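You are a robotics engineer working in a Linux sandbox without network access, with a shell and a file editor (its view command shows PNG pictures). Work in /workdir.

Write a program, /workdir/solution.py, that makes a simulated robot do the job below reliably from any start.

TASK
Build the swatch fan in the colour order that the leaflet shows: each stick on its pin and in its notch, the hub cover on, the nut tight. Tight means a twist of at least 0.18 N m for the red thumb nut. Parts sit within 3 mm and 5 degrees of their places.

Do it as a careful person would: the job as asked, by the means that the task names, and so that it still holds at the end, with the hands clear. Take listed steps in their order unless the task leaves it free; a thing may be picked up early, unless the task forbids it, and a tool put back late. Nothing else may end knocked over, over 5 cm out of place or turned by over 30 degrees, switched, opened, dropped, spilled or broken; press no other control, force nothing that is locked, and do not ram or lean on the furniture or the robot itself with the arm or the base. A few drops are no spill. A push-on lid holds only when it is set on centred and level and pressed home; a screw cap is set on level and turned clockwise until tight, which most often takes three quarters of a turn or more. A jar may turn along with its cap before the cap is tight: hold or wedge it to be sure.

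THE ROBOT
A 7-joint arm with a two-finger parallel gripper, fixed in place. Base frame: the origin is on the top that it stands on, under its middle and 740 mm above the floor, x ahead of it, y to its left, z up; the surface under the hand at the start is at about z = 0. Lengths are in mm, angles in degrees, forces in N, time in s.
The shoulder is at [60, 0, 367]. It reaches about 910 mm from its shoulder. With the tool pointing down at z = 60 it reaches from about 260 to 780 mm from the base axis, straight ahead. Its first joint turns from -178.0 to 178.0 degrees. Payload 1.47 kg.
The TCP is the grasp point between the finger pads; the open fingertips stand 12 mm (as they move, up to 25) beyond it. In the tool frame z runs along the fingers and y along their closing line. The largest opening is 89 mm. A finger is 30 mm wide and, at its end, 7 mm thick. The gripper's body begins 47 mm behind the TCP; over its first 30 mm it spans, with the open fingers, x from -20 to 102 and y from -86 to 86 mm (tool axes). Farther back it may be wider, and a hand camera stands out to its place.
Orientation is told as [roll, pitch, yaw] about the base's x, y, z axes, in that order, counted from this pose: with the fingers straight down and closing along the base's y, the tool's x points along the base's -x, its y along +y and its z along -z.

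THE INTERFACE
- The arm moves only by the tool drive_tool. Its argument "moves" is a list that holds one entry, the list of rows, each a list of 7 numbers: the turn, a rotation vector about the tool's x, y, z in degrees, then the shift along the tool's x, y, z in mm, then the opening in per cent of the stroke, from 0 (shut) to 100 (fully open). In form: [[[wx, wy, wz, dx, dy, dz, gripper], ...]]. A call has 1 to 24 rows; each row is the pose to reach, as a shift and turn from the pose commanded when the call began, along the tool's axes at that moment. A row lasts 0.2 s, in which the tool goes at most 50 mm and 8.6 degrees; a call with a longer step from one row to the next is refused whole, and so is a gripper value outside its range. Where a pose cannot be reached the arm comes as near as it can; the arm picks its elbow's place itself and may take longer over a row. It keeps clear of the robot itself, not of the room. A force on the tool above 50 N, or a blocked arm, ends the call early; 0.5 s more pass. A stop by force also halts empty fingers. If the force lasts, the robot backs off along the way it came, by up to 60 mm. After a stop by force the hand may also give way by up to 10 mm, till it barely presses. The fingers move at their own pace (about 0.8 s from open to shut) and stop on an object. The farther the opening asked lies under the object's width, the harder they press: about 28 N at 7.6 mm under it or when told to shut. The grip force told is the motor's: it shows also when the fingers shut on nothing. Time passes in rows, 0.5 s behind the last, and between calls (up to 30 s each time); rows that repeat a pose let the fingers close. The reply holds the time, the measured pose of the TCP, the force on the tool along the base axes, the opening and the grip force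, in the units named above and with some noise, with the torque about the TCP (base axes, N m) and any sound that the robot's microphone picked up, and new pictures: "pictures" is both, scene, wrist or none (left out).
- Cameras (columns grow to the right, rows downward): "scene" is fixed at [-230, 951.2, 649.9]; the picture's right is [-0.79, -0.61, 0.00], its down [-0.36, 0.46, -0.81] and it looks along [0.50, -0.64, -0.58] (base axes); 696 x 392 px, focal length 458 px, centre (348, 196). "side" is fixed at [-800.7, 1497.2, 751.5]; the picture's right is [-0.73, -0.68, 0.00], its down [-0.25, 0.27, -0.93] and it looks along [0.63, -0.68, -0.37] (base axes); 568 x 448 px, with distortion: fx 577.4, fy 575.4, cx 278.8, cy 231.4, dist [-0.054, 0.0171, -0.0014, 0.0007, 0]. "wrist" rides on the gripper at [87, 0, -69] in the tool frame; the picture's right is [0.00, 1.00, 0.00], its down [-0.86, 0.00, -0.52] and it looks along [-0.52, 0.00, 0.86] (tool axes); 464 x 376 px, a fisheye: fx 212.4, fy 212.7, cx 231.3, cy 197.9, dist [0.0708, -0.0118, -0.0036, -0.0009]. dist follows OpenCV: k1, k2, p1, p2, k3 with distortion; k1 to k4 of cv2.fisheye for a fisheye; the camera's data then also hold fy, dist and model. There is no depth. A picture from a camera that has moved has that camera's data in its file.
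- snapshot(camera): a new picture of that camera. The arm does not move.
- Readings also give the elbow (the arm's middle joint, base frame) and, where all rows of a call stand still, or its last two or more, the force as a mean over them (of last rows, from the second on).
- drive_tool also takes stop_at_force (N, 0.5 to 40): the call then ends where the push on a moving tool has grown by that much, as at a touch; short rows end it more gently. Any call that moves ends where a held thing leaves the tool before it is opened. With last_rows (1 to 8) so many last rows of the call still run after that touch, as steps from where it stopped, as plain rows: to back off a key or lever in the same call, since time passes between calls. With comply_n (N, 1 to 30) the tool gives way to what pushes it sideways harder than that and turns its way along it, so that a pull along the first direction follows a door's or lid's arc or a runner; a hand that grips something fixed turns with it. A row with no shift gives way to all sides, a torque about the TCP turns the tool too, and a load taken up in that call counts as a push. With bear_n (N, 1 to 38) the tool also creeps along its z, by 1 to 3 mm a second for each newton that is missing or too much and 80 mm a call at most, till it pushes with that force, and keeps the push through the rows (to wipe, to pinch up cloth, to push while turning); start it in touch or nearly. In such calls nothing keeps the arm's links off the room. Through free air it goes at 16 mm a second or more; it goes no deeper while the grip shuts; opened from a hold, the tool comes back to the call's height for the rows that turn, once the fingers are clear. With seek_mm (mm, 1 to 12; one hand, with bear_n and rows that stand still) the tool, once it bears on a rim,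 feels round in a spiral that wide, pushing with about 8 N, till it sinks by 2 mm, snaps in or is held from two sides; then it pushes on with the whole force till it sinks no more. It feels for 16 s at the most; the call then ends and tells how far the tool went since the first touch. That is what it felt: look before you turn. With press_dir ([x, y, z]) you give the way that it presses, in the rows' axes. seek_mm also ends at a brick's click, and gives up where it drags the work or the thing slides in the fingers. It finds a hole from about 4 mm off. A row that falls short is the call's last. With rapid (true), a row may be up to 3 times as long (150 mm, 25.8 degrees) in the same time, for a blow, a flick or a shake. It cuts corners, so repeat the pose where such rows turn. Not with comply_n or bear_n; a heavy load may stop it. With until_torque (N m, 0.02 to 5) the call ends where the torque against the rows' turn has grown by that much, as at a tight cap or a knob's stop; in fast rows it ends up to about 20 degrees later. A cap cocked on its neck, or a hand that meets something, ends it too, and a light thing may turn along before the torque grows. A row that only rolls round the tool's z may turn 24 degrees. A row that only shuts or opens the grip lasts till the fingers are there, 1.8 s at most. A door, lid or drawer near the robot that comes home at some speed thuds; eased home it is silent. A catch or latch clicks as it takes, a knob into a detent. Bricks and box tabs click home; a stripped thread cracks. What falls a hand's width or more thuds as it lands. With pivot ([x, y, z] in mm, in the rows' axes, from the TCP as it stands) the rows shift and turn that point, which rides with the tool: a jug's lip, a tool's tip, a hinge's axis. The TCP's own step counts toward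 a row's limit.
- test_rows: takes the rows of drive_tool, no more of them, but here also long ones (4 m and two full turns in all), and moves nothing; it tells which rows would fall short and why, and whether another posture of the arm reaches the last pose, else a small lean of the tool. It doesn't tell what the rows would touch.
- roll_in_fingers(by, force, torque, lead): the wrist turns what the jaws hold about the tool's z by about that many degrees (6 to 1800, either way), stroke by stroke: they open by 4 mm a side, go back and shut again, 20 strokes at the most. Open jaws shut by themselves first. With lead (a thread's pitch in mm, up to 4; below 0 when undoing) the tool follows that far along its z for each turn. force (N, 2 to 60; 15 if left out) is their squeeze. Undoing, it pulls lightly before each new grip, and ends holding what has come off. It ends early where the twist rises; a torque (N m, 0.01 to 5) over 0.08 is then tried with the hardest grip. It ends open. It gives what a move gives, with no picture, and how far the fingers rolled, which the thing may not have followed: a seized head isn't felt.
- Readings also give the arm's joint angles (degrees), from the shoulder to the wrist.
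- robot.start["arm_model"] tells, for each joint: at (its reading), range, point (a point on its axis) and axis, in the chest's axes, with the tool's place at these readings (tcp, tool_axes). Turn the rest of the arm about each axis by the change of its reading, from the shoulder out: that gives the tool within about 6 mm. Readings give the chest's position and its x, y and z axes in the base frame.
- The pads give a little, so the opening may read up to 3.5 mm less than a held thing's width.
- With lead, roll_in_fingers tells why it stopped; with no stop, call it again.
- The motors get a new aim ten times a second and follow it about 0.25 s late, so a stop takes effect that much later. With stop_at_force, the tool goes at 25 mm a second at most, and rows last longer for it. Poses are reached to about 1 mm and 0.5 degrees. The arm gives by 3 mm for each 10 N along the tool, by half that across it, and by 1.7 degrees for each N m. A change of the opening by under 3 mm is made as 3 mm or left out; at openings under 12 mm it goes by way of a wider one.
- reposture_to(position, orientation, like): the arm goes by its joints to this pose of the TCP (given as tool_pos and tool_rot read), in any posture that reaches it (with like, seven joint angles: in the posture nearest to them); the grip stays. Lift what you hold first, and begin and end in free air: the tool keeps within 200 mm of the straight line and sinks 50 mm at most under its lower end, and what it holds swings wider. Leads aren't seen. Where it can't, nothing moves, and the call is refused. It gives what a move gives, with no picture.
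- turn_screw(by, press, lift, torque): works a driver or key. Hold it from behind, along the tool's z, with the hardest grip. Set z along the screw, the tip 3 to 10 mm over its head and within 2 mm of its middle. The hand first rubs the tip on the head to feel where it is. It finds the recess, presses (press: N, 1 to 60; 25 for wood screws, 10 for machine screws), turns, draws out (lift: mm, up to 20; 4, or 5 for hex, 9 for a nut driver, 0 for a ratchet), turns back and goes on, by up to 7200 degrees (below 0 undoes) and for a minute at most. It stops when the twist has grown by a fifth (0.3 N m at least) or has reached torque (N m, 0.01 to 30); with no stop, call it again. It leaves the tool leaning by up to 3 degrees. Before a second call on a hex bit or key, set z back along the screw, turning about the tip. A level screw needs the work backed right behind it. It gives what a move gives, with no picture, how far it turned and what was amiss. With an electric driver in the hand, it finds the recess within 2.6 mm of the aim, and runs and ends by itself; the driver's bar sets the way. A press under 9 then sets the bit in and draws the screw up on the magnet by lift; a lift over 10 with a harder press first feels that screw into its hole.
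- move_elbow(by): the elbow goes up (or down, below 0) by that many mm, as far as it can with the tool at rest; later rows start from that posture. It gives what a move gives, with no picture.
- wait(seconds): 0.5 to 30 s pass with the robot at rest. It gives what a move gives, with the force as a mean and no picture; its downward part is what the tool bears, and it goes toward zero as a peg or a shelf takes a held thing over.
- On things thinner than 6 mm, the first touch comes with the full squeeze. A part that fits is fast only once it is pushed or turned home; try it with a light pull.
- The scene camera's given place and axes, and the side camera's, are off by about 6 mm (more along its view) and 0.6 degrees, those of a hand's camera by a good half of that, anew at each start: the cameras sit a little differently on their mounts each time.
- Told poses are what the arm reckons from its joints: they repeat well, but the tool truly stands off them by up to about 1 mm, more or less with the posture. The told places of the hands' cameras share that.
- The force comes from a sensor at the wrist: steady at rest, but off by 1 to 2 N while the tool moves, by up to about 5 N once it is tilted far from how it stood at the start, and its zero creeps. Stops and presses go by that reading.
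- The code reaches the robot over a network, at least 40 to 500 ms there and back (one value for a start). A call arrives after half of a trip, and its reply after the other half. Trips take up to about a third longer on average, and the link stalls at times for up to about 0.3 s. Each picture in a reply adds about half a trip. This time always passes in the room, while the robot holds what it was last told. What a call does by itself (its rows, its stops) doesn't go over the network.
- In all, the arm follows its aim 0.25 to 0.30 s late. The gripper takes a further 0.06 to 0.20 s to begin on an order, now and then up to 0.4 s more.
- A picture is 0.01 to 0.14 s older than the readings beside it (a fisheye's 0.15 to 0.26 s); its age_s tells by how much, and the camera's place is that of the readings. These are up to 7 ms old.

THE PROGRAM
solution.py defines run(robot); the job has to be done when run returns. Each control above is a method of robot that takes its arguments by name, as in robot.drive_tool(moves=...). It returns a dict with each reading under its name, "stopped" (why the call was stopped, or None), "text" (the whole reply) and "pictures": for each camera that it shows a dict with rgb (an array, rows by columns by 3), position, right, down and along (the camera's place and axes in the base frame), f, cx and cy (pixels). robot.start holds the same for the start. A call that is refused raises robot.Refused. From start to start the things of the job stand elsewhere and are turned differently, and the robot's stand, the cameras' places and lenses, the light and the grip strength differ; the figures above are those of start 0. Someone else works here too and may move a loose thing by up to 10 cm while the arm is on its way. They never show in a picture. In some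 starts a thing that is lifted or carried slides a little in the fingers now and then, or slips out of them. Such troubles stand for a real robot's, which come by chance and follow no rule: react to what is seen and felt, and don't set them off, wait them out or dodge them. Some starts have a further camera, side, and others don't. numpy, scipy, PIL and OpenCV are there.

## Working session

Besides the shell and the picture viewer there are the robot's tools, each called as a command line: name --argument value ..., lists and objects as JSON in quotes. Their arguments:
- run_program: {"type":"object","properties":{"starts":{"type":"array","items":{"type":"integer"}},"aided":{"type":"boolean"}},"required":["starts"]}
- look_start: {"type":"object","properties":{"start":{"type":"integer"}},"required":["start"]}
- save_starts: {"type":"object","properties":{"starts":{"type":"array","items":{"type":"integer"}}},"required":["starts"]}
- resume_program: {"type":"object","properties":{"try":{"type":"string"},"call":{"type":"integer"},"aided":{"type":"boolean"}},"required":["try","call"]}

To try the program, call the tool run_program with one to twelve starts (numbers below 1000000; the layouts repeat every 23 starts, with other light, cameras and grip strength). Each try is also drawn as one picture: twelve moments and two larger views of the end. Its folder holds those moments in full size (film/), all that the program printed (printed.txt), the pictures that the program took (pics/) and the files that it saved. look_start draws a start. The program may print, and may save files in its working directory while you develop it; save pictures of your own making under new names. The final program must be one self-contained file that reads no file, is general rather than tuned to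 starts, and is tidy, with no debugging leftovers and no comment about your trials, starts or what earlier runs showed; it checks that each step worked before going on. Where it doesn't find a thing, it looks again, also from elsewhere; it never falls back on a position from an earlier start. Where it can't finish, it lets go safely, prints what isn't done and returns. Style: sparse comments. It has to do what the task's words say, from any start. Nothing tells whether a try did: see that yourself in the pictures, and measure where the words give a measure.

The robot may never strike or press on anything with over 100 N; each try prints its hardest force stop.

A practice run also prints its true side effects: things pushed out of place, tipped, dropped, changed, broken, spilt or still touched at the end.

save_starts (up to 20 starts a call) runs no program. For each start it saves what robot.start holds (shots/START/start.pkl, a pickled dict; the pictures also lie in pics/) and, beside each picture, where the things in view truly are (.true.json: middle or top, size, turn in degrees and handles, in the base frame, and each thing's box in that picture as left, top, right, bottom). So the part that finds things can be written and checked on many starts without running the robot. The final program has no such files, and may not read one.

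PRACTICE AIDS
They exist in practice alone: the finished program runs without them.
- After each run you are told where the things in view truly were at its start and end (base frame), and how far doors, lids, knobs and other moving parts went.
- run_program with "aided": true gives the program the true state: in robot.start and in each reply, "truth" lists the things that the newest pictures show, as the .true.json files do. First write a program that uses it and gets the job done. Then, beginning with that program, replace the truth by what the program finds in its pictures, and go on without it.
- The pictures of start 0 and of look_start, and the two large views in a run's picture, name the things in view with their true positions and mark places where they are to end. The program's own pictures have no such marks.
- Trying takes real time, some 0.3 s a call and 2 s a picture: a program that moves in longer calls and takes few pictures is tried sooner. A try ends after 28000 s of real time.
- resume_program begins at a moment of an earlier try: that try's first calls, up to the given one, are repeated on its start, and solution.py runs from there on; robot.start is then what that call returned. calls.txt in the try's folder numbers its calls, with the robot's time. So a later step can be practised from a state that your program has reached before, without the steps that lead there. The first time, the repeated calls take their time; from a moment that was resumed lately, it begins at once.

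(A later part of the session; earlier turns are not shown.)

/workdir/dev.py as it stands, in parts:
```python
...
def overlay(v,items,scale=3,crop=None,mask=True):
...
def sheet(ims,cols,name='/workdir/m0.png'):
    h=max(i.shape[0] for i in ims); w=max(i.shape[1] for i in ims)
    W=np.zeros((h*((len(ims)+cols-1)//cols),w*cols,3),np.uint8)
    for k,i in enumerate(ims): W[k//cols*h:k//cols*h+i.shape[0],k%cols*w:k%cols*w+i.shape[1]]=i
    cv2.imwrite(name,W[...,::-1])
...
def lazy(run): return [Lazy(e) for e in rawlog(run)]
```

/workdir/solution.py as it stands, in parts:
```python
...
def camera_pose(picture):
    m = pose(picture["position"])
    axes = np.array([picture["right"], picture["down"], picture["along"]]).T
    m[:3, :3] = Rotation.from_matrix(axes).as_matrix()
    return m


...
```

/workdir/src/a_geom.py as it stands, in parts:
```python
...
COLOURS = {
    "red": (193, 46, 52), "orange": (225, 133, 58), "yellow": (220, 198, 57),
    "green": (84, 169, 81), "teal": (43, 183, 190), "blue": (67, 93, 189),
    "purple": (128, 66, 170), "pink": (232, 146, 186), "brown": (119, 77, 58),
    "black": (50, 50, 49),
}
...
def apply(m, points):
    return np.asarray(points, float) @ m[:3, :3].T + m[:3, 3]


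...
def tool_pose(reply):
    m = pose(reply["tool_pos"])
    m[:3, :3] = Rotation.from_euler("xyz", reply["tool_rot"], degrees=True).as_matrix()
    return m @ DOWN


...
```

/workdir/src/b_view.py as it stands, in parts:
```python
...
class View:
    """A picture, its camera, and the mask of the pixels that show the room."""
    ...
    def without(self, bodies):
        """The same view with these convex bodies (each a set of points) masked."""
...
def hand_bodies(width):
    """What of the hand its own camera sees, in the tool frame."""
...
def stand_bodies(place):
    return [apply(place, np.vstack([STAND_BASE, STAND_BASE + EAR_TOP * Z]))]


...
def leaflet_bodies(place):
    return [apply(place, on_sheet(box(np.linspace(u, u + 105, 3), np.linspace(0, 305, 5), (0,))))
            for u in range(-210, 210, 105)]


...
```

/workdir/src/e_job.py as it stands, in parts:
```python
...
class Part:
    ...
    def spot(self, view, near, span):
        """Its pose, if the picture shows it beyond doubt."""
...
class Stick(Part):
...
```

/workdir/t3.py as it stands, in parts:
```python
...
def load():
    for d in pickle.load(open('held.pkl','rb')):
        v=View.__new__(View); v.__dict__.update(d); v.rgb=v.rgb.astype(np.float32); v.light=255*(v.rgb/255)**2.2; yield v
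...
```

```bash
cd /workdir; grep -A14 "class Lazy" dev.py; cat > t39.py <<'P'
from dev import *
def V(l):
    r=l.reply; v=View(r['pictures']['wrist']); v.pose=v.told@l.mount
    return v.without([apply(tool_pose(r),b) for b in hand_bodies(r['width'])])
ims=[]
for run,idx in (('034_start1032',(11,12,13)),('032_start118',(11,12,13))):
    L=lazy(run); st=pickle.load(open(f'runs/{run}/state_survey.pkl','rb'))
    for i in idx:
        v=V(L[i]).without(leaflet_bodies(st['leaflet'])); w=v.without(stand_bodies(st['stand']))
        a,b=([c for c in COLOURS if Stick(c).spot(x,apply(x.pose,170*Z),300) is not None] for x in (v,w))
        print(run,i,a,b); ims.append(overlay(w,[],1))
ims=[ims[0],ims[3]]+[overlay(V(lazy(r)[i]),[],2,mask=False)[60:436,230:694] for r,i in (('034_start201',64),('034_start209',65))]
sheet(ims,2,'/workdir/m1.png')
P
rm -f m1.png; timeout 500 python t39.py
```

```text
class Lazy:
    def __init__(s,e):
        s.tag,s.reply,s.mount,s.stand,s.held=e; s.tool=tool_pose(s.reply); s.width=s.reply['width']
        s.truth={t['name']:t for t in s.reply.get('truth') or []}
    def view(s):
        v=View(s.reply['pictures']['wrist']); v.pose=v.told@s.mount
        v=v.without([apply(s.tool,b) for b in hand_bodies(s.width)]); v.tool=s.tool; return v
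def lazy(run): return [Lazy(e) for e in rawlog(run)]
034_start1032 11 ['red', 'yellow', 'blue', 'pink', 'brown', 'black'] ['red', 'yellow', 'blue', 'pink', 'black']
034_start1032 12 ['orange', 'green', 'teal', 'purple', 'brown'] ['orange', 'green', 'teal', 'purple', 'brown']
034_start1032 13 ['red', 'yellow', 'blue', 'pink', 'black'] ['red', 'yellow', 'blue', 'pink', 'black']
032_start118 11 ['red', 'yellow', 'blue', 'pink', 'brown', 'black'] ['red', 'yellow', 'blue', 'pink', 'black']
032_start118 12 ['orange', 'green', 'teal', 'purple', 'brown'] ['orange', 'green', 'teal', 'purple', 'brown']
032_start118 13 ['red', 'yellow', 'blue', 'pink', 'black'] ['red', 'yellow', 'blue', 'pink', 'black']
```

View /workdir/m1.png

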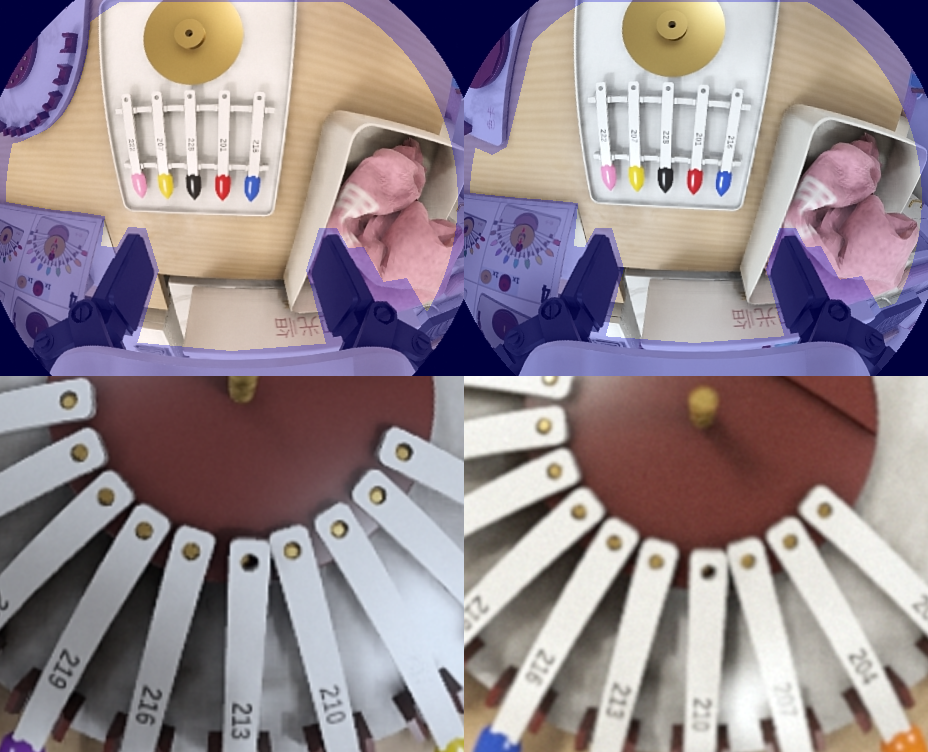

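```bash
cd /workdir; ./mk.sh src/e_job.py; awk 'length>120{print FILENAME": "FNR}' solution.py; python -c "import solution"; grep -n "open(\|pickle\|truth\|_wrap\|trace" solution.py; diff solution.py good_v3.py | grep -c '^[<>]'; cp solution.py good_v4.py; cp -r src src_v10
```

```text
21
```

run_program --starts '[2002,2003,2004,2005,2006,2007,2009,2013,2017,2019,2021,2023]'

```text
start 2002: the program ran to its end; ended at 751 s after 302 calls; force stops 0; side effects: none; picture: runs/035_start2002/film.png
truly, at the start (base frame, mm): swatch stand middle [216.0, 356.0, 27.0], turned -176.0 degrees; blue swatch stick middle [330.0, 672.0, 17.0], turned -1.0 degrees; red swatch stick middle [329.0, 638.0, 17.0], turned -1.0 degrees; black swatch stick middle [329.0, 604.0, 17.0], turned -1.0 degrees; yellow swatch stick middle [328.0, 570.0, 17.0], turned -1.0 degrees; pink swatch stick middle [328.0, 536.0, 17.0], turned -1.0 degrees; hub cover middle [210.0, 605.0, 12.0], turned -91.0 degrees; green swatch stick middle [327.0, 145.0, 17.0], turned 2.0 degrees; brown swatch stick middle [328.0, 112.0, 17.0], turned 2.0 degrees; orange swatch stick middle [329.0, 78.0, 17.0], turned 2.0 degrees; purple swatch stick middle [330.0, 44.0, 17.0], turned 2.0 degrees; teal swatch stick middle [331.0, 10.0, 17.0], turned 2.0 degrees; red thumb nut middle [319.0, 207.0, 7.0], turned 154.0 degrees; white swatch tray middle [285.0, 605.0, 9.0], turned -91.0 degrees
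truly, at the end (base frame, mm): swatch stand middle [216.0, 357.0, 27.0], turned -176.0 degrees; blue swatch stick middle [206.0, 290.0, 25.0], turned -94.0 degrees; red swatch stick middle [314.0, 383.0, 25.0], turned -4.0 degrees; black swatch stick middle [115.0, 368.0, 25.0], turned -167.0 degrees; yellow swatch stick middle [291.0, 326.0, 25.0], turned -40.0 degrees; pink swatch stick middle [148.0, 314.0, 25.0], turned -131.0 degrees; hub cover middle [213.0, 391.0, 34.0], turned -91.0 degrees; green swatch stick middle [266.0, 305.0, 25.0], turned -59.0 degrees; brown swatch stick middle [127.0, 338.0, 25.0], turned -148.0 degrees; orange swatch stick middle [307.0, 353.0, 25.0], turned -22.0 degrees; purple swatch stick middle [175.0, 297.0, 25.0], turned -112.0 degrees; teal swatch stick middle [237.0, 293.0, 25.0], turned -76.0 degrees; red thumb nut middle [213.0, 391.0, 49.0], turned 164.0 degrees; white swatch tray middle [285.0, 605.0, 9.0], turned -91.0 degrees; grey swatch tray middle [285.0, 76.0, 9.0], turned -88.0 degrees; swatch fan leaflet middle [576.0, 212.0, 133.0], turned -90.0 degrees
The fan is built and the nut is tight.

start 2003: the program ran to its end; ended at 724 s after 293 calls; force stops 0; side effects: none; picture: runs/035_start2003/film.png
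truly, at the start (base frame, mm): swatch stand middle [472.0, -136.0, 27.0], turned 51.0 degrees; blue swatch stick middle [262.0, 164.0, 17.0], turned 58.0 degrees; red swatch stick middle [291.0, 146.0, 17.0], turned 58.0 degrees; black swatch stick middle [319.0, 128.0, 17.0], turned 58.0 degrees; yellow swatch stick middle [348.0, 110.0, 17.0], turned 58.0 degrees; pink swatch stick middle [377.0, 92.0, 17.0], turned 58.0 degrees; hub cover middle [257.0, 28.0, 12.0], turned -32.0 degrees; green swatch stick middle [651.0, -202.0, 17.0], turned 48.0 degrees; brown swatch stick middle [677.0, -225.0, 17.0], turned 48.0 degrees; orange swatch stick middle [702.0, -247.0, 17.0], turned 48.0 degrees; purple swatch stick middle [727.0, -270.0, 17.0], turned 48.0 degrees; teal swatch stick middle [753.0, -292.0, 17.0], turned 48.0 degrees; red thumb nut middle [667.0, -338.0, 11.0], turned -134.0 degrees; white swatch tray middle [297.0, 91.0, 9.0], turned -32.0 degrees; pink staff t-shirt middle [239.0, 374.0, 49.0], its own corners (two of the hem, then the upper outer ends) [[323.0, 466.0, 13.0], [229.0, 369.0, 5.0], [258.0, 499.0, 5.0], [335.0, 384.0, 5.0]], the middle of its top edge [121.0, 299.0, 6.0], 12% lying open; shirt basket middle [230.0, 371.0, 35.0], turned -45.0 degrees
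truly, at the end (base frame, mm): swatch stand middle [472.0, -136.0, 27.0], turned 51.0 degrees; blue swatch stick middle [430.0, -83.0, 25.0], turned 132.0 degrees; red swatch stick middle [424.0, -227.0, 25.0], turned -137.0 degrees; black swatch stick middle [549.0, -69.0, 25.0], turned 61.0 degrees; yellow swatch stick middle [398.0, -170.0, 25.0], turned -173.0 degrees; pink swatch stick middle [487.0, -57.0, 25.0], turned 96.0 degrees; hub cover middle [499.0, -157.0, 34.0], turned 105.0 degrees; green swatch stick middle [399.0, -138.0, 25.0], turned 169.0 degrees; brown swatch stick middle [518.0, -58.0, 25.0], turned 79.0 degrees; orange swatch stick middle [407.0, -200.0, 25.0], turned -155.0 degrees; purple swatch stick middle [456.0, -66.0, 25.0], turned 115.0 degrees; teal swatch stick middle [410.0, -108.0, 25.0], turned 151.0 degrees; red thumb nut middle [499.0, -158.0, 49.0], turned 19.0 degrees; grey swatch tray middle [673.0, -279.0, 9.0], turned -42.0 degrees; swatch fan leaflet middle [811.0, -5.0, 133.0], turned -49.0 degrees; white swatch tray middle [297.0, 91.0, 9.0], turned -32.0 degrees
The fan is built and the nut is tight.

start 2004: the program ran to its end; ended at 747 s after 286 calls; force stops 0; side effects: none; picture: runs/035_start2004/film.png
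truly, at the start (base frame, mm): swatch stand middle [404.0, -199.0, 27.0], turned 70.0 degrees; blue swatch stick middle [742.0, -341.0, 17.0], turned -90.0 degrees; red swatch stick middle [708.0, -341.0, 17.0], turned -90.0 degrees; black swatch stick middle [674.0, -341.0, 17.0], turned -90.0 degrees; yellow swatch stick middle [640.0, -341.0, 17.0], turned -90.0 degrees; pink swatch stick middle [606.0, -340.0, 17.0], turned -90.0 degrees; hub cover middle [674.0, -222.0, 12.0], turned 180.0 degrees; green swatch stick middle [209.0, -325.0, 17.0], turned -95.0 degrees; brown swatch stick middle [175.0, -322.0, 17.0], turned -95.0 degrees; orange swatch stick middle [141.0, -319.0, 17.0], turned -95.0 degrees; purple swatch stick middle [107.0, -316.0, 17.0], turned -95.0 degrees; teal swatch stick middle [73.0, -313.0, 17.0], turned -95.0 degrees; red thumb nut middle [167.0, -226.0, 11.0], turned -113.0 degrees; swatch fan leaflet middle [334.0, -529.0, 133.0], turned 179.0 degrees; grey swatch tray middle [145.0, -276.0, 9.0], turned 175.0 degrees
truly, at the end (base frame, mm): swatch stand middle [403.0, -199.0, 27.0], turned 71.0 degrees; blue swatch stick middle [346.0, -163.0, 25.0], turned 152.0 degrees; red swatch stick middle [387.0, -300.0, 25.0], turned -118.0 degrees; black swatch stick middle [453.0, -111.0, 25.0], turned 80.0 degrees; yellow swatch stick middle [344.0, -255.0, 25.0], turned -154.0 degrees; pink swatch stick middle [391.0, -119.0, 25.0], turned 116.0 degrees; hub cover middle [436.0, -211.0, 34.0], turned 160.0 degrees; green swatch stick middle [335.0, -224.0, 25.0], turned -172.0 degrees; brown swatch stick middle [422.0, -110.0, 25.0], turned 97.0 degrees; orange swatch stick middle [362.0, -281.0, 25.0], turned -136.0 degrees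; purple swatch stick middle [365.0, -137.0, 25.0], turned 134.0 degrees; teal swatch stick middle [336.0, -193.0, 25.0], turned 170.0 degrees; red thumb nut middle [435.0, -211.0, 49.0], turned -95.0 degrees; white swatch tray middle [674.0, -297.0, 9.0], turned -180.0 degrees; swatch fan leaflet middle [334.0, -529.0, 133.0], turned 179.0 degrees; grey swatch tray middle [145.0, -276.0, 9.0], turned 175.0 degrees
The fan is built and the nut is tight.

start 2005: the program ran to its end; ended at 824 s after 303 calls; force stops 0; side effects: none; picture: runs/035_start2005/film.png
truly, at the start (base frame, mm): swatch stand middle [272.0, 373.0, 27.0], turned 1.0 degrees; blue swatch stick middle [317.0, 731.0, 17.0], turned -3.0 degrees; red swatch stick middle [315.0, 697.0, 17.0], turned -3.0 degrees; black swatch stick middle [314.0, 663.0, 17.0], turned -3.0 degrees; yellow swatch stick middle [312.0, 629.0, 17.0], turned -3.0 degrees; pink swatch stick middle [311.0, 595.0, 17.0], turned -3.0 degrees; hub cover middle [196.0, 668.0, 12.0], turned -93.0 degrees; green swatch stick middle [320.0, 191.0, 17.0], turned 7.0 degrees; brown swatch stick middle [324.0, 157.0, 17.0], turned 7.0 degrees; orange swatch stick middle [328.0, 123.0, 17.0], turned 7.0 degrees; purple swatch stick middle [331.0, 89.0, 17.0], turned 7.0 degrees; teal swatch stick middle [335.0, 55.0, 17.0], turned 7.0 degrees; red thumb nut middle [242.0, 59.0, 11.0], turned 4.0 degrees; swatch fan leaflet middle [542.0, 185.0, 133.0], turned -91.0 degrees; grey swatch tray middle [284.0, 118.0, 9.0], turned -83.0 degrees
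truly, at the end (base frame, mm): swatch stand middle [273.0, 372.0, 27.0], turned 1.0 degrees; blue swatch stick middle [286.0, 438.0, 25.0], turned 83.0 degrees; red swatch stick middle [173.0, 350.0, 25.0], turned 173.0 degrees; black swatch stick middle [373.0, 356.0, 25.0], turned 10.0 degrees; yellow swatch stick middle [200.0, 407.0, 25.0], turned 136.0 degrees; pink swatch stick middle [343.0, 411.0, 25.0], turned 47.0 degrees; hub cover middle [274.0, 338.0, 34.0], turned 85.0 degrees; green swatch stick middle [225.0, 427.0, 25.0], turned 119.0 degrees; brown swatch stick middle [362.0, 386.0, 25.0], turned 29.0 degrees; orange swatch stick middle [182.0, 381.0, 25.0], turned 155.0 degrees; purple swatch stick middle [317.0, 429.0, 25.0], turned 65.0 degrees; teal swatch stick middle [255.0, 437.0, 25.0], turned 100.0 degrees; red thumb nut middle [274.0, 338.0, 49.0], turned 32.0 degrees; grey swatch tray middle [284.0, 119.0, 9.0], turned -83.0 degrees; swatch fan leaflet middle [542.0, 185.0, 133.0], turned -91.0 degrees; white swatch tray middle [270.0, 665.0, 9.0], turned -93.0 degrees
The fan is built and the nut is tight.

start 2006: the program ran to its end; ended at 786 s after 297 calls; force stops 0; side effects: none; picture: runs/035_start2006/film.png
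truly, at the start (base frame, mm): swatch stand middle [256.0, 405.0, 27.0], turned 26.0 degrees; blue swatch stick middle [328.0, 732.0, 17.0], turned -2.0 degrees; red swatch stick middle [327.0, 698.0, 17.0], turned -2.0 degrees; black swatch stick middle [325.0, 664.0, 17.0], turned -2.0 degrees; yellow swatch stick middle [324.0, 630.0, 17.0], turned -2.0 degrees; pink swatch stick middle [323.0, 596.0, 17.0], turned -2.0 degrees; hub cover middle [207.0, 669.0, 12.0], turned -92.0 degrees; green swatch stick middle [339.0, 212.0, 17.0], turned -2.0 degrees; brown swatch stick middle [338.0, 178.0, 17.0], turned -2.0 degrees; orange swatch stick middle [337.0, 144.0, 17.0], turned -2.0 degrees; purple swatch stick middle [335.0, 110.0, 17.0], turned -2.0 degrees; teal swatch stick middle [334.0, 76.0, 17.0], turned -2.0 degrees; red thumb nut middle [244.0, 177.0, 11.0], turned -101.0 degrees; white swatch tray middle [282.0, 666.0, 9.0], turned -92.0 degrees
truly, at the end (base frame, mm): swatch stand middle [255.0, 404.0, 27.0], turned 26.0 degrees; blue swatch stick middle [241.0, 470.0, 25.0], turned 107.0 degrees; red swatch stick middle [174.0, 344.0, 25.0], turned -163.0 degrees; black swatch stick middle [353.0, 432.0, 25.0], turned 35.0 degrees; yellow swatch stick middle [175.0, 406.0, 25.0], turned 161.0 degrees; pink swatch stick middle [303.0, 469.0, 25.0], turned 71.0 degrees; hub cover middle [271.0, 373.0, 34.0], turned 107.0 degrees; green swatch stick middle [189.0, 434.0, 25.0], turned 143.0 degrees; brown swatch stick middle [331.0, 454.0, 25.0], turned 53.0 degrees; orange swatch stick middle [169.0, 374.0, 25.0], turned 179.0 degrees; purple swatch stick middle [272.0, 475.0, 25.0], turned 89.0 degrees; teal swatch stick middle [212.0,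 456.0, 25.0], turned 125.0 degrees; red thumb nut middle [270.0, 373.0, 49.0], turned -100.0 degrees; grey swatch tray middle [293.0, 146.0, 9.0], turned -92.0 degrees; swatch fan leaflet middle [570.0, 335.0, 133.0], turned -90.0 degrees; white swatch tray middle [282.0, 666.0, 9.0], turned -92.0 degrees
The fan is built and the nut is tight.

start 2007: the program ran to its end; ended at 791 s after 295 calls; force stops 0; side effects: none; picture: runs/035_start2007/film.png
truly, at the start (base frame, mm): swatch stand middle [432.0, 114.0, 27.0], turned -139.0 degrees; blue swatch stick middle [740.0, 290.0, 17.0], turned -53.0 degrees; red swatch stick middle [713.0, 269.0, 17.0], turned -53.0 degrees; black swatch stick middle [686.0, 248.0, 17.0], turned -53.0 degrees; yellow swatch stick middle [659.0, 228.0, 17.0], turned -53.0 degrees; pink swatch stick middle [632.0, 207.0, 17.0], turned -53.0 degrees; hub cover middle [614.0, 342.0, 12.0], turned -143.0 degrees; green swatch stick middle [353.0, -90.0, 17.0], turned -43.0 degrees; brown swatch stick middle [330.0, -115.0, 17.0], turned -43.0 degrees; orange swatch stick middle [306.0, -140.0, 17.0], turned -43.0 degrees; purple swatch stick middle [283.0, -165.0, 17.0], turned -43.0 degrees; teal swatch stick middle [260.0, -189.0, 17.0], turned -43.0 degrees; red thumb nut middle [241.0, -38.0, 11.0], turned 70.0 degrees; white swatch tray middle [659.0, 283.0, 9.0], turned -143.0 degrees
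truly, at the end (base frame, mm): swatch stand middle [431.0, 114.0, 27.0], turned -138.0 degrees; blue swatch stick middle [463.0, 55.0, 25.0], turned -57.0 degrees; red swatch stick middle [494.0, 195.0, 25.0], turned 33.0 degrees; black swatch stick middle [344.0, 61.0, 25.0], turned -129.0 degrees; yellow swatch stick middle [509.0, 134.0, 25.0], turned -3.0 degrees; pink swatch stick middle [403.0, 38.0, 25.0], turned -93.0 degrees; hub cover middle [408.0, 139.0, 34.0], turned -63.0 degrees; green swatch stick middle [503.0, 103.0, 25.0], turned -21.0 degrees; brown swatch stick middle [372.0, 45.0, 25.0], turned -111.0 degrees; orange swatch stick middle [506.0, 166.0, 25.0], turned 15.0 degrees; purple swatch stick middle [435.0, 42.0, 25.0], turned -75.0 degrees; teal swatch stick middle [487.0, 75.0, 25.0], turned -39.0 degrees; red thumb nut middle [408.0, 139.0, 49.0], turned 86.0 degrees; grey swatch tray middle [275.0, -110.0, 9.0], turned -133.0 degrees; white swatch tray middle [659.0, 282.0, 9.0], turned -143.0 degrees; swatch fan leaflet middle [601.0, -189.0, 133.0], turned -136.0 degrees
The fan is built and the nut is tight.

start 2009: the program ran to its end; ended at 669 s after 283 calls; force stops 0; side effects: none; picture: runs/035_start2009/film.png
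truly, at the start (base frame, mm): swatch stand middle [174.0, 369.0, 27.0], turned 11.0 degrees; blue swatch stick middle [338.0, 673.0, 17.0], turned -3.0 degrees; red swatch stick middle [336.0, 639.0, 17.0], turned -3.0 degrees; black swatch stick middle [334.0, 605.0, 17.0], turned -3.0 degrees; yellow swatch stick middle [332.0, 571.0, 17.0], turned -3.0 degrees; pink swatch stick middle [330.0, 537.0, 17.0], turned -3.0 degrees; hub cover middle [216.0, 612.0, 12.0], turned -93.0 degrees; green swatch stick middle [315.0, 163.0, 17.0], turned 6.0 degrees; brown swatch stick middle [318.0, 130.0, 17.0], turned 6.0 degrees; orange swatch stick middle [321.0, 96.0, 17.0], turned 6.0 degrees; purple swatch stick middle [325.0, 62.0, 17.0], turned 6.0 degrees; teal swatch stick middle [328.0, 28.0, 17.0], turned 6.0 degrees; red thumb nut middle [218.0, 129.0, 11.0], turned -24.0 degrees
truly, at the end (base frame, mm): swatch stand middle [173.0, 368.0, 27.0], turned 11.0 degrees; blue swatch stick middle [176.0, 435.0, 25.0], turned 92.0 degrees; red swatch stick middle [78.0, 332.0, 25.0], turned -179.0 degrees; black swatch stick middle [275.0, 368.0, 25.0], turned 20.0 degrees; yellow swatch stick middle [96.0, 391.0, 25.0], turned 146.0 degrees; pink swatch stick middle [236.0, 418.0, 25.0], turned 56.0 degrees; hub cover middle [180.0, 334.0, 34.0], turned 96.0 degrees; green swatch stick middle [118.0, 414.0, 25.0], turned 128.0 degrees; brown swatch stick middle [260.0, 396.0, 25.0], turned 38.0 degrees; orange swatch stick middle [82.0, 362.0, 25.0], turned 164.0 degrees; purple swatch stick middle [208.0, 431.0, 25.0], turned 74.0 degrees; teal swatch stick middle [145.0, 429.0, 25.0], turned 110.0 degrees; red thumb nut middle [179.0, 334.0, 49.0], turned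 -10.0 degrees; grey swatch tray middle [278.0, 92.0, 9.0], turned -84.0 degrees; white swatch tray middle [291.0, 608.0, 9.0], turned -93.0 degrees; swatch fan leaflet middle [561.0, 175.0, 133.0], turned -84.0 degrees
The fan is built and the nut is tight.

start 2013: the program ran to its end; ended at 645 s after 278 calls; force stops 0; side effects: none; picture: runs/035_start2013/film.png
truly, at the start (base frame, mm): swatch stand middle [231.0, 359.0, 27.0], turned -85.0 degrees; blue swatch stick middle [335.0, 691.0, 17.0], turned 3.0 degrees; red swatch stick middle [337.0, 657.0, 17.0], turned 3.0 degrees; black swatch stick middle [338.0, 623.0, 17.0], turned 3.0 degrees; yellow swatch stick middle [340.0, 589.0, 17.0], turned 3.0 degrees; pink swatch stick middle [341.0, 555.0, 17.0], turned 3.0 degrees; hub cover middle [220.0, 618.0, 12.0], turned -87.0 degrees; green swatch stick middle [337.0, 145.0, 17.0], turned -10.0 degrees; brown swatch stick middle [331.0, 112.0, 17.0], turned -10.0 degrees; orange swatch stick middle [325.0, 78.0, 17.0], turned -10.0 degrees; purple swatch stick middle [319.0, 45.0, 17.0], turned -10.0 degrees; teal swatch stick middle [312.0, 11.0, 17.0], turned -10.0 degrees; red thumb nut middle [238.0, 143.0, 11.0], turned -5.0 degrees; swatch fan leaflet middle [575.0, 214.0, 133.0], turned -91.0 degrees; grey swatch tray middle [282.0, 86.0, 9.0], turned -100.0 degrees
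truly, at the end (base frame, mm): swatch stand middle [231.0, 359.0, 27.0], turned -85.0 degrees; blue swatch stick middle [297.0, 349.0, 25.0], turned -4.0 degrees; red swatch stick middle [202.0, 457.0, 25.0], turned 86.0 degrees; black swatch stick middle [221.0, 258.0, 25.0], turned -76.0 degrees; yellow swatch stick middle [261.0, 434.0, 25.0], turned 51.0 degrees; pink swatch stick middle [275.0, 291.0, 25.0], turned -39.0 degrees; hub cover middle [196.0, 356.0, 34.0], turned 6.0 degrees; green swatch stick middle [282.0, 410.0, 25.0], turned 33.0 degrees; brown swatch stick middle [251.0, 270.0, 25.0], turned -57.0 degrees; orange swatch stick middle [233.0, 450.0, 25.0], turned 69.0 degrees; purple swatch stick middle [290.0, 318.0, 25.0], turned -22.0 degrees; teal swatch stick middle [295.0, 381.0, 25.0], turned 15.0 degrees; red thumb nut middle [196.0, 356.0, 49.0], turned -5.0 degrees; grey swatch tray middle [282.0, 87.0, 9.0], turned -100.0 degrees; white swatch tray middle [295.0, 622.0, 9.0], turned -87.0 degrees; swatch fan leaflet middle [575.0, 214.0, 133.0], turned -91.0 degrees
The fan is built and the nut is tight.

start 2017: the program ran to its end; ended at 699 s after 283 calls; force stops 0; side effects: none; picture: runs/035_start2017/film.png
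truly, at the start (base frame, mm): swatch stand middle [226.0, 401.0, 27.0], turned -86.0 degrees; blue swatch stick middle [312.0, 738.0, 17.0], turned 8.0 degrees; red swatch stick middle [316.0, 705.0, 17.0], turned 8.0 degrees; black swatch stick middle [321.0, 671.0, 17.0], turned 8.0 degrees; yellow swatch stick middle [325.0, 637.0, 17.0], turned 8.0 degrees; pink swatch stick middle [330.0, 604.0, 17.0], turned 8.0 degrees; hub cover middle [203.0, 655.0, 12.0], turned -82.0 degrees; green swatch stick middle [333.0, 213.0, 17.0], turned 1.0 degrees; brown swatch stick middle [333.0, 179.0, 17.0], turned 1.0 degrees; orange swatch stick middle [333.0, 145.0, 17.0], turned 1.0 degrees; purple swatch stick middle [334.0, 111.0, 17.0], turned 1.0 degrees; teal swatch stick middle [334.0, 77.0, 17.0], turned 1.0 degrees; red thumb nut middle [204.0, 100.0, 11.0], turned 86.0 degrees; swatch fan leaflet middle [559.0, 247.0, 133.0], turned -88.0 degrees; grey swatch tray middle [290.0, 144.0, 9.0], turned -89.0 degrees
truly, at the end (base frame, mm): swatch stand middle [226.0, 398.0, 27.0], turned -85.0 degrees; blue swatch stick middle [292.0, 388.0, 25.0], turned -4.0 degrees; red swatch stick middle [199.0, 496.0, 25.0], turned 86.0 degrees; black swatch stick middle [215.0, 296.0, 25.0], turned -76.0 degrees; yellow swatch stick middle [256.0, 472.0, 25.0], turned 50.0 degrees; pink swatch stick middle [268.0, 329.0, 25.0], turned -41.0 degrees; hub cover middle [191.0, 394.0, 34.0], turned 2.0 degrees; green swatch stick middle [277.0, 449.0, 25.0], turned 32.0 degrees; brown swatch stick middle [244.0, 309.0, 25.0], turned -59.0 degrees; orange swatch stick middle [229.0, 489.0, 25.0], turned 68.0 degrees; purple swatch stick middle [285.0, 357.0, 25.0],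 turned -22.0 degrees; teal swatch stick middle [289.0, 419.0, 25.0], turned 14.0 degrees; red thumb nut middle [191.0, 395.0, 49.0], turned 107.0 degrees; grey swatch tray middle [290.0, 144.0, 9.0], turned -89.0 degrees; white swatch tray middle [278.0, 667.0, 9.0], turned -82.0 degrees; swatch fan leaflet middle [559.0, 247.0, 133.0], turned -88.0 degrees
The fan is built and the nut is tight.

start 2019: the program ran to its end; ended at 665 s after 282 calls; force stops 0; side effects: none; picture: runs/035_start2019/film.png
truly, at the start (base frame, mm): swatch stand middle [224.0, 353.0, 27.0], turned -84.0 degrees; blue swatch stick middle [340.0, 677.0, 17.0], turned -3.0 degrees; red swatch stick middle [338.0, 643.0, 17.0], turned -3.0 degrees; black swatch stick middle [336.0, 609.0, 17.0], turned -3.0 degrees; yellow swatch stick middle [334.0, 575.0, 17.0], turned -3.0 degrees; pink swatch stick middle [332.0, 541.0, 17.0], turned -3.0 degrees; hub cover middle [218.0, 616.0, 12.0], turned -93.0 degrees; green swatch stick middle [343.0, 163.0, 17.0], turned -2.0 degrees; brown swatch stick middle [342.0, 129.0, 17.0], turned -2.0 degrees; orange swatch stick middle [341.0, 95.0, 17.0], turned -2.0 degrees; purple swatch stick middle [339.0, 61.0, 17.0], turned -2.0 degrees; teal swatch stick middle [338.0, 27.0, 17.0], turned -2.0 degrees; red thumb nut middle [249.0, 128.0, 11.0], turned -101.0 degrees; white swatch tray middle [293.0, 612.0, 9.0], turned -93.0 degrees
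truly, at the end (base frame, mm): swatch stand middle [223.0, 354.0, 27.0], turned -84.0 degrees; blue swatch stick middle [290.0, 345.0, 25.0], turned -3.0 degrees; red swatch stick middle [194.0, 451.0, 25.0], turned 87.0 degrees; black swatch stick middle [215.0, 252.0, 25.0], turned -75.0 degrees; yellow swatch stick middle [252.0, 429.0, 25.0], turned 51.0 degrees; pink swatch stick middle [268.0, 286.0, 25.0], turned -39.0 degrees; hub cover middle [189.0, 350.0, 34.0], turned -3.0 degrees; green swatch stick middle [274.0, 406.0, 25.0], turned 33.0 degrees; brown swatch stick middle [245.0, 265.0, 25.0], turned -57.0 degrees; orange swatch stick middle [225.0, 445.0, 25.0], turned 69.0 degrees; purple swatch stick middle [284.0, 314.0, 25.0], turned -21.0 degrees; teal swatch stick middle [287.0, 377.0, 25.0], turned 15.0 degrees; red thumb nut middle [189.0, 350.0, 49.0], turned -97.0 degrees; grey swatch tray middle [297.0, 96.0, 9.0], turned -92.0 degrees; white swatch tray middle [293.0, 612.0, 9.0], turned -93.0 degrees; swatch fan leaflet middle [557.0, 204.0, 133.0], turned -91.0 degrees
truly, parts that move: pink mailer right inner wall turns from 90 (shut) to 0 (open) degrees: 0 at the start, 0 to 0 on the way, 0 at the end; pink mailer right outer wall turns from 90 (shut) to 0 (open) degrees: -0 at the start, -0 to -0 on the way, -0 at the end
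The fan is built and the nut is tight.

start 2021: the program ran to its end; ended at 710 s after 303 calls; force stops 0; side effects: none; picture: runs/035_start2021/film.png
truly, at the start (base frame, mm): swatch stand middle [225.0, 360.0, 27.0], turned -92.0 degrees; blue swatch stick middle [337.0, 676.0, 17.0], turned 1.0 degrees; red swatch stick middle [338.0, 642.0, 17.0], turned 1.0 degrees; black swatch stick middle [338.0, 608.0, 17.0], turned 1.0 degrees; yellow swatch stick middle [339.0, 574.0, 17.0], turned 1.0 degrees; pink swatch stick middle [340.0, 540.0, 17.0], turned 1.0 degrees; hub cover middle [220.0, 606.0, 12.0], turned -89.0 degrees; green swatch stick middle [311.0, 139.0, 17.0], turned -1.0 degrees; brown swatch stick middle [311.0, 105.0, 17.0], turned -1.0 degrees; orange swatch stick middle [310.0, 71.0, 17.0], turned -1.0 degrees; purple swatch stick middle [309.0, 37.0, 17.0], turned -1.0 degrees; teal swatch stick middle [309.0, 3.0, 17.0], turned -1.0 degrees; red thumb nut middle [366.0, 208.0, 7.0], turned 12.0 degrees; swatch fan leaflet middle [540.0, 250.0, 133.0], turned -92.0 degrees; grey swatch tray middle [267.0, 72.0, 9.0], turned -91.0 degrees
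truly, at the end (base frame, mm): swatch stand middle [225.0, 360.0, 27.0], turned -92.0 degrees; blue swatch stick middle [290.0, 342.0, 25.0], turned -11.0 degrees; red swatch stick middle [208.0, 461.0, 25.0], turned 80.0 degrees; black swatch stick middle [204.0, 260.0, 25.0], turned -82.0 degrees; yellow swatch stick middle [263.0, 431.0, 25.0], turned 44.0 degrees; pink swatch stick middle [260.0, 288.0, 25.0], turned -46.0 degrees; hub cover middle [190.0, 361.0, 34.0], turned -1.0 degrees; green swatch stick middle [281.0, 405.0, 25.0], turned 26.0 degrees; brown swatch stick middle [234.0, 270.0, 25.0], turned -64.0 degrees; orange swatch stick middle [238.0, 450.0, 25.0], turned 62.0 degrees; purple swatch stick middle [279.0, 312.0, 25.0], turned -29.0 degrees; teal swatch stick middle [291.0, 375.0, 25.0], turned 8.0 degrees; red thumb nut middle [190.0, 361.0, 49.0], turned 2.0 degrees; white swatch tray middle [295.0, 608.0, 9.0], turned -89.0 degrees; grey swatch tray middle [267.0, 72.0, 9.0], turned -91.0 degrees; swatch fan leaflet middle [540.0, 250.0, 133.0], turned -92.0 degrees
The fan is built and the nut is tight.

start 2023: the program ran to its end; ended at 670 s after 287 calls; force stops 0; side effects: none; picture: runs/035_start2023/film.png
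truly, at the start (base frame, mm): swatch stand middle [235.0, 407.0, 27.0], turned -97.0 degrees; blue swatch stick middle [334.0, 734.0, 17.0], turned -2.0 degrees; red swatch stick middle [332.0, 700.0, 17.0], turned -2.0 degrees; black swatch stick middle [331.0, 666.0, 17.0], turned -2.0 degrees; yellow swatch stick middle [330.0, 632.0, 17.0], turned -2.0 degrees; pink swatch stick middle [329.0, 598.0, 17.0], turned -2.0 degrees; hub cover middle [213.0, 670.0, 12.0], turned -92.0 degrees; green swatch stick middle [332.0, 200.0, 17.0], turned 5.0 degrees; brown swatch stick middle [334.0, 166.0, 17.0], turned 5.0 degrees; orange swatch stick middle [337.0, 132.0, 17.0], turned 5.0 degrees; purple swatch stick middle [340.0, 98.0, 17.0], turned 5.0 degrees; teal swatch stick middle [343.0, 65.0, 17.0], turned 5.0 degrees; red thumb nut middle [239.0, 198.0, 11.0], turned 23.0 degrees
truly, at the end (base frame, mm): swatch stand middle [235.0, 406.0, 27.0], turned -97.0 degrees; blue swatch stick middle [298.0, 383.0, 25.0], turned -16.0 degrees; red swatch stick middle [228.0, 508.0, 25.0], turned 74.0 degrees; black swatch stick middle [205.0, 309.0, 25.0], turned -88.0 degrees; yellow swatch stick middle [280.0, 473.0, 25.0], turned 38.0 degrees; pink swatch stick middle [264.0, 331.0, 25.0], turned -51.0 degrees; hub cover middle [200.0, 411.0, 34.0], turned -16.0 degrees; green swatch stick middle [295.0, 446.0, 25.0], turned 21.0 degrees; brown swatch stick middle [236.0, 315.0, 25.0], turned -70.0 degrees; orange swatch stick middle [256.0, 495.0, 25.0], turned 57.0 degrees; purple swatch stick middle [285.0, 355.0, 25.0], turned -33.0 degrees; teal swatch stick middle [302.0, 414.0, 25.0], turned 2.0 degrees; red thumb nut middle [201.0, 410.0, 49.0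], turned -17.0 degrees; white swatch tray middle [288.0, 667.0, 9.0], turned -92.0 degrees; grey swatch tray middle [294.0, 129.0, 9.0], turned -85.0 degrees; swatch fan leaflet middle [565.0, 320.0, 133.0], turned -90.0 degrees
The fan is built and the nut is tight.
```

```bash
cd /workdir; python - <<'P'
s=open('chk33.py').read()
new='''R={2002:"216 357 -176;206 290 -94;314 383 -4;115 368 -167;291 326 -40;148 314 -131;213 391 34;266 305 -59;127 338 -148;307 353 -22;175 297 -112;237 293 -76;213 391 49",
2003:"472 -136 51;430 -83 132;424 -227 -137;549 -69 61;398 -170 -173;487 -57 96;499 -157 34;399 -138 169;518 -58 79;407 -200 -155;456 -66 115;410 -108 151;499 -158 49",
2004:"403 -199 71;346 -163 152;387 -300 -118;453 -111 80;344 -255 -154;391 -119 116;436 -211 34;335 -224 -172;422 -110 97;362 -281 -136;365 -137 134;336 -193 170;435 -211 49",
2005:"273 372 1;286 438 83;173 350 173;373 356 10;200 407 136;343 411 47;274 338 34;225 427 119;362 386 29;182 381 155;317 429 65;255 437 100;274 338 49",
2006:"255 404 26;241 470 107;174 344 -163;353 432 35;175 406 161;303 469 71;271 373 34;189 434 143;331 454 53;169 374 179;272 475 89;212 456 125;270 373 49",
2007:"431 114 -138;463 55 -57;494 195 33;344 61 -129;509 134 -3;403 38 -93;408 139 34;503 103 -21;372 45 -111;506 166 15;435 42 -75;487 75 -39;408 139 49",
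2009:"173 368 11;176 435 92;78 332 -179;275 368 20;96 391 146;236 418 56;180 334 34;118 414 128;260 396 38;82 362 164;208 431 74;145 429 110;179 334 49",
2013:"231 359 -85;297 349 -4;202 457 86;221 258 -76;261 434 51;275 291 -39;196 356 34;282 410 33;251 270 -57;233 450 69;290 318 -22;295 381 15;196 356 49",
2017:"226 398 -85;292 388 -4;199 496 86;215 296 -76;256 472 50;268 329 -41;191 394 34;277 449 32;244 309 -59;229 489 68;285 357 -22;289 419 14;191 395 49",
2019:"223 354 -84;290 345 -3;194 451 87;215 252 -75;252 429 51;268 286 -39;189 350 34;274 406 33;245 265 -57;225 445 69;284 314 -21;287 377 15;189 350 49",
2021:"225 360 -92;290 342 -11;208 461 80;204 260 -82;263 431 44;260 288 -46;190 361 34;281 405 26;234 270 -64;238 450 62;279 312 -29;291 375 8;190 361 49",
2023:"235 406 -97;298 383 -16;228 508 74;205 309 -88;280 473 38;264 331 -51;200 411 34;295 446 21;236 315 -70;256 495 57;285 355 -33;302 414 2;201 410 49"}
'''
exec(s[:s.index('R={')]+new+s[s.index('K=['):])
import glob,json
from PIL import Image, ImageDraw
W=Image.new('RGB',(348*4,282*3))
for n,d in enumerate(sorted(glob.glob('runs/035_start*'))):
    fs=sorted(glob.glob(d+'/pics/*wrist.json')); z=[int(round(json.load(open(f))['position'][2])) for f in fs]
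    k=[i for i in range(len(z)) if z[i]>225 and i<20][-1]+1
    i=[j for j in range(k,len(z)) if 204<z[j]<212]
    print(d[-4:],'looks for sticks',i[0]-k,'inspections',len(i),'after:',z[i[0]:],'rolls',open(d+'/calls.txt').read().count('roll_in'))
    im=Image.open(fs[-1].replace('.json','.png')).convert('RGB').resize((348,282)); ImageDraw.Draw(im).text((3,3),d[-4:],fill=(255,255,0)); W.paste(im,(348*(n%4),282*(n//4)))
W.save('m1.png')
P
cmp solution.py runs/035_start2002/solution.py && echo same file
```

```text
2002 sticks max 1.7 mm 1 deg; cover 0.7 nut 0.7
2003 sticks max 2.0 mm 1 deg; cover 0.7 nut 0.3
2004 sticks max 1.3 mm 1 deg; cover 0.9 nut 1.0
2005 sticks max 1.7 mm 1 deg; cover 0.6 nut 0.6
2006 sticks max 1.1 mm 0 deg; cover 0.9 nut 0.1
2007 sticks max 1.4 mm 0 deg; cover 0.6 nut 0.6
2009 sticks max 1.5 mm 1 deg; cover 0.4 nut 0.6
2013 sticks max 1.7 mm 1 deg; cover 0.6 nut 0.6
2017 sticks max 1.5 mm 1 deg; cover 1.2 nut 0.6
2019 sticks max 1.5 mm 0 deg; cover 0.5 nut 0.5
2021 sticks max 1.9 mm 1 deg; cover 0.6 nut 0.6
2023 sticks max 1.6 mm 1 deg; cover 1.1 nut 0.3
2002 looks for sticks 50 inspections 1 after: [208, 149, 162, 129, 177, 161, 156, 158, 122, 178, 157, 173, 177, 167, 168] rolls 3
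2003 looks for sticks 50 inspections 1 after: [208, 168, 105, 153, 137, 131, 150, 126, 177, 157, 174, 177, 166, 170] rolls 3
2004 looks for sticks 50 inspections 1 after: [208, 162, 129, 178, 160, 157, 186, 125, 178, 158, 175, 178, 165, 169] rolls 3
2005 looks for sticks 50 inspections 1 after: [208, 154, 128, 178, 161, 157, 164, 98, 147, 133, 152, 178, 165, 169] rolls 4
2006 looks for sticks 50 inspections 1 after: [208, 155, 127, 178, 161, 157, 190, 125, 178, 158, 174, 178, 166, 168] rolls 3
2007 looks for sticks 50 inspections 1 after: [208, 162, 129, 178, 160, 156, 160, 94, 142, 128, 144, 178, 166, 170] rolls 4
2009 looks for sticks 50 inspections 1 after: [208, 162, 129, 178, 160, 159, 168, 104, 154, 136, 153, 178, 166, 168] rolls 3
2013 looks for sticks 50 inspections 1 after: [208, 162, 129, 178, 161, 156, 178, 127, 178, 158, 175, 177, 166, 169] rolls 3
2017 looks for sticks 51 inspections 1 after: [208, 158, 129, 178, 161, 157, 159, 94, 143, 128, 143, 178, 165, 169] rolls 3
2019 looks for sticks 50 inspections 1 after: [208, 162, 128, 178, 161, 156, 178, 122, 173, 155, 172, 178, 166, 170] rolls 3
2021 looks for sticks 50 inspections 1 after: [208, 162, 129, 178, 160, 156, 162, 124, 177, 159, 173, 177, 166, 168] rolls 3
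2023 looks for sticks 50 inspections 1 after: [208, 155, 128, 178, 160, 156, 195, 126, 178, 159, 174, 178, 165, 167] rolls 3
same file
```

View /workdir/m1.png

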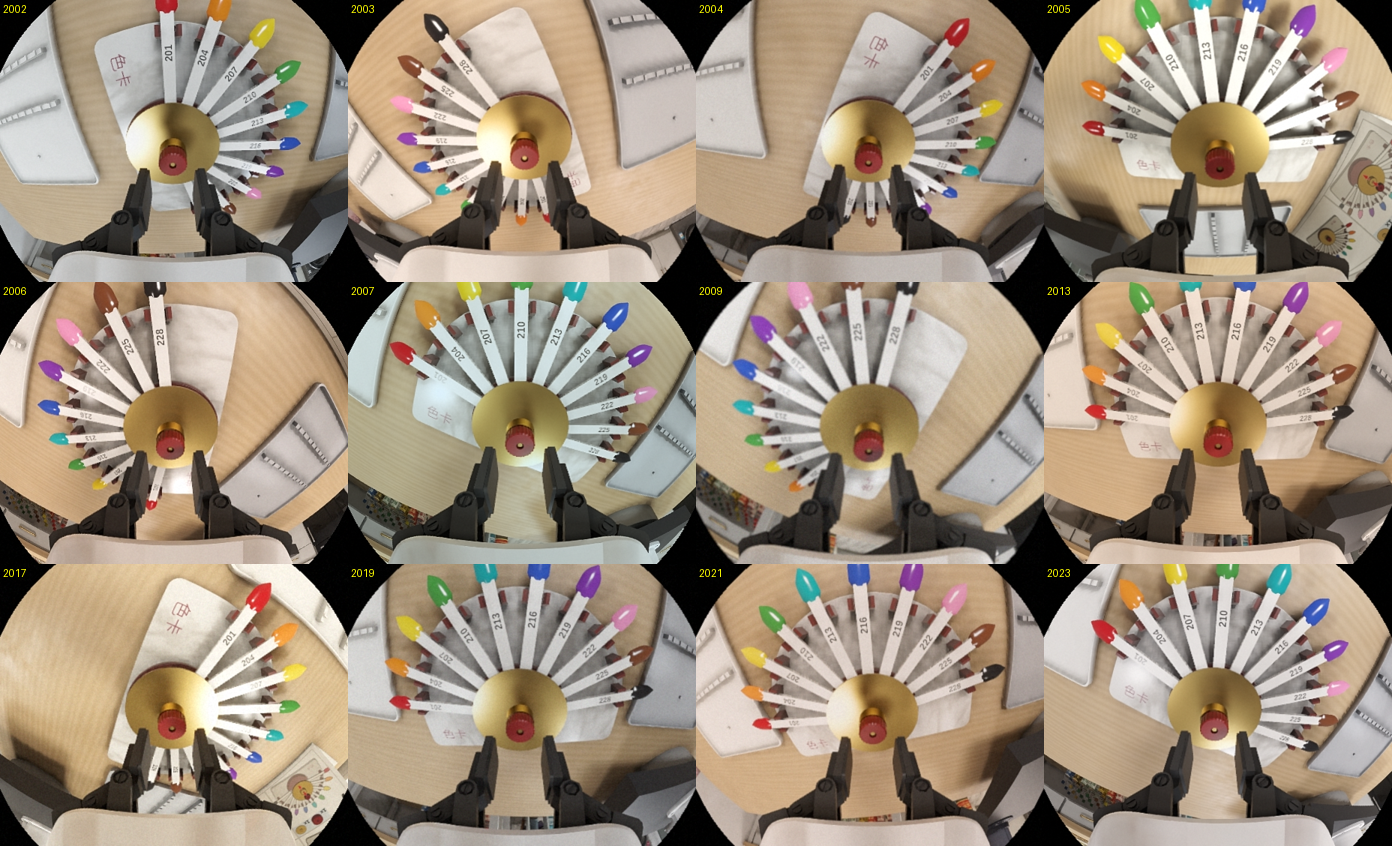

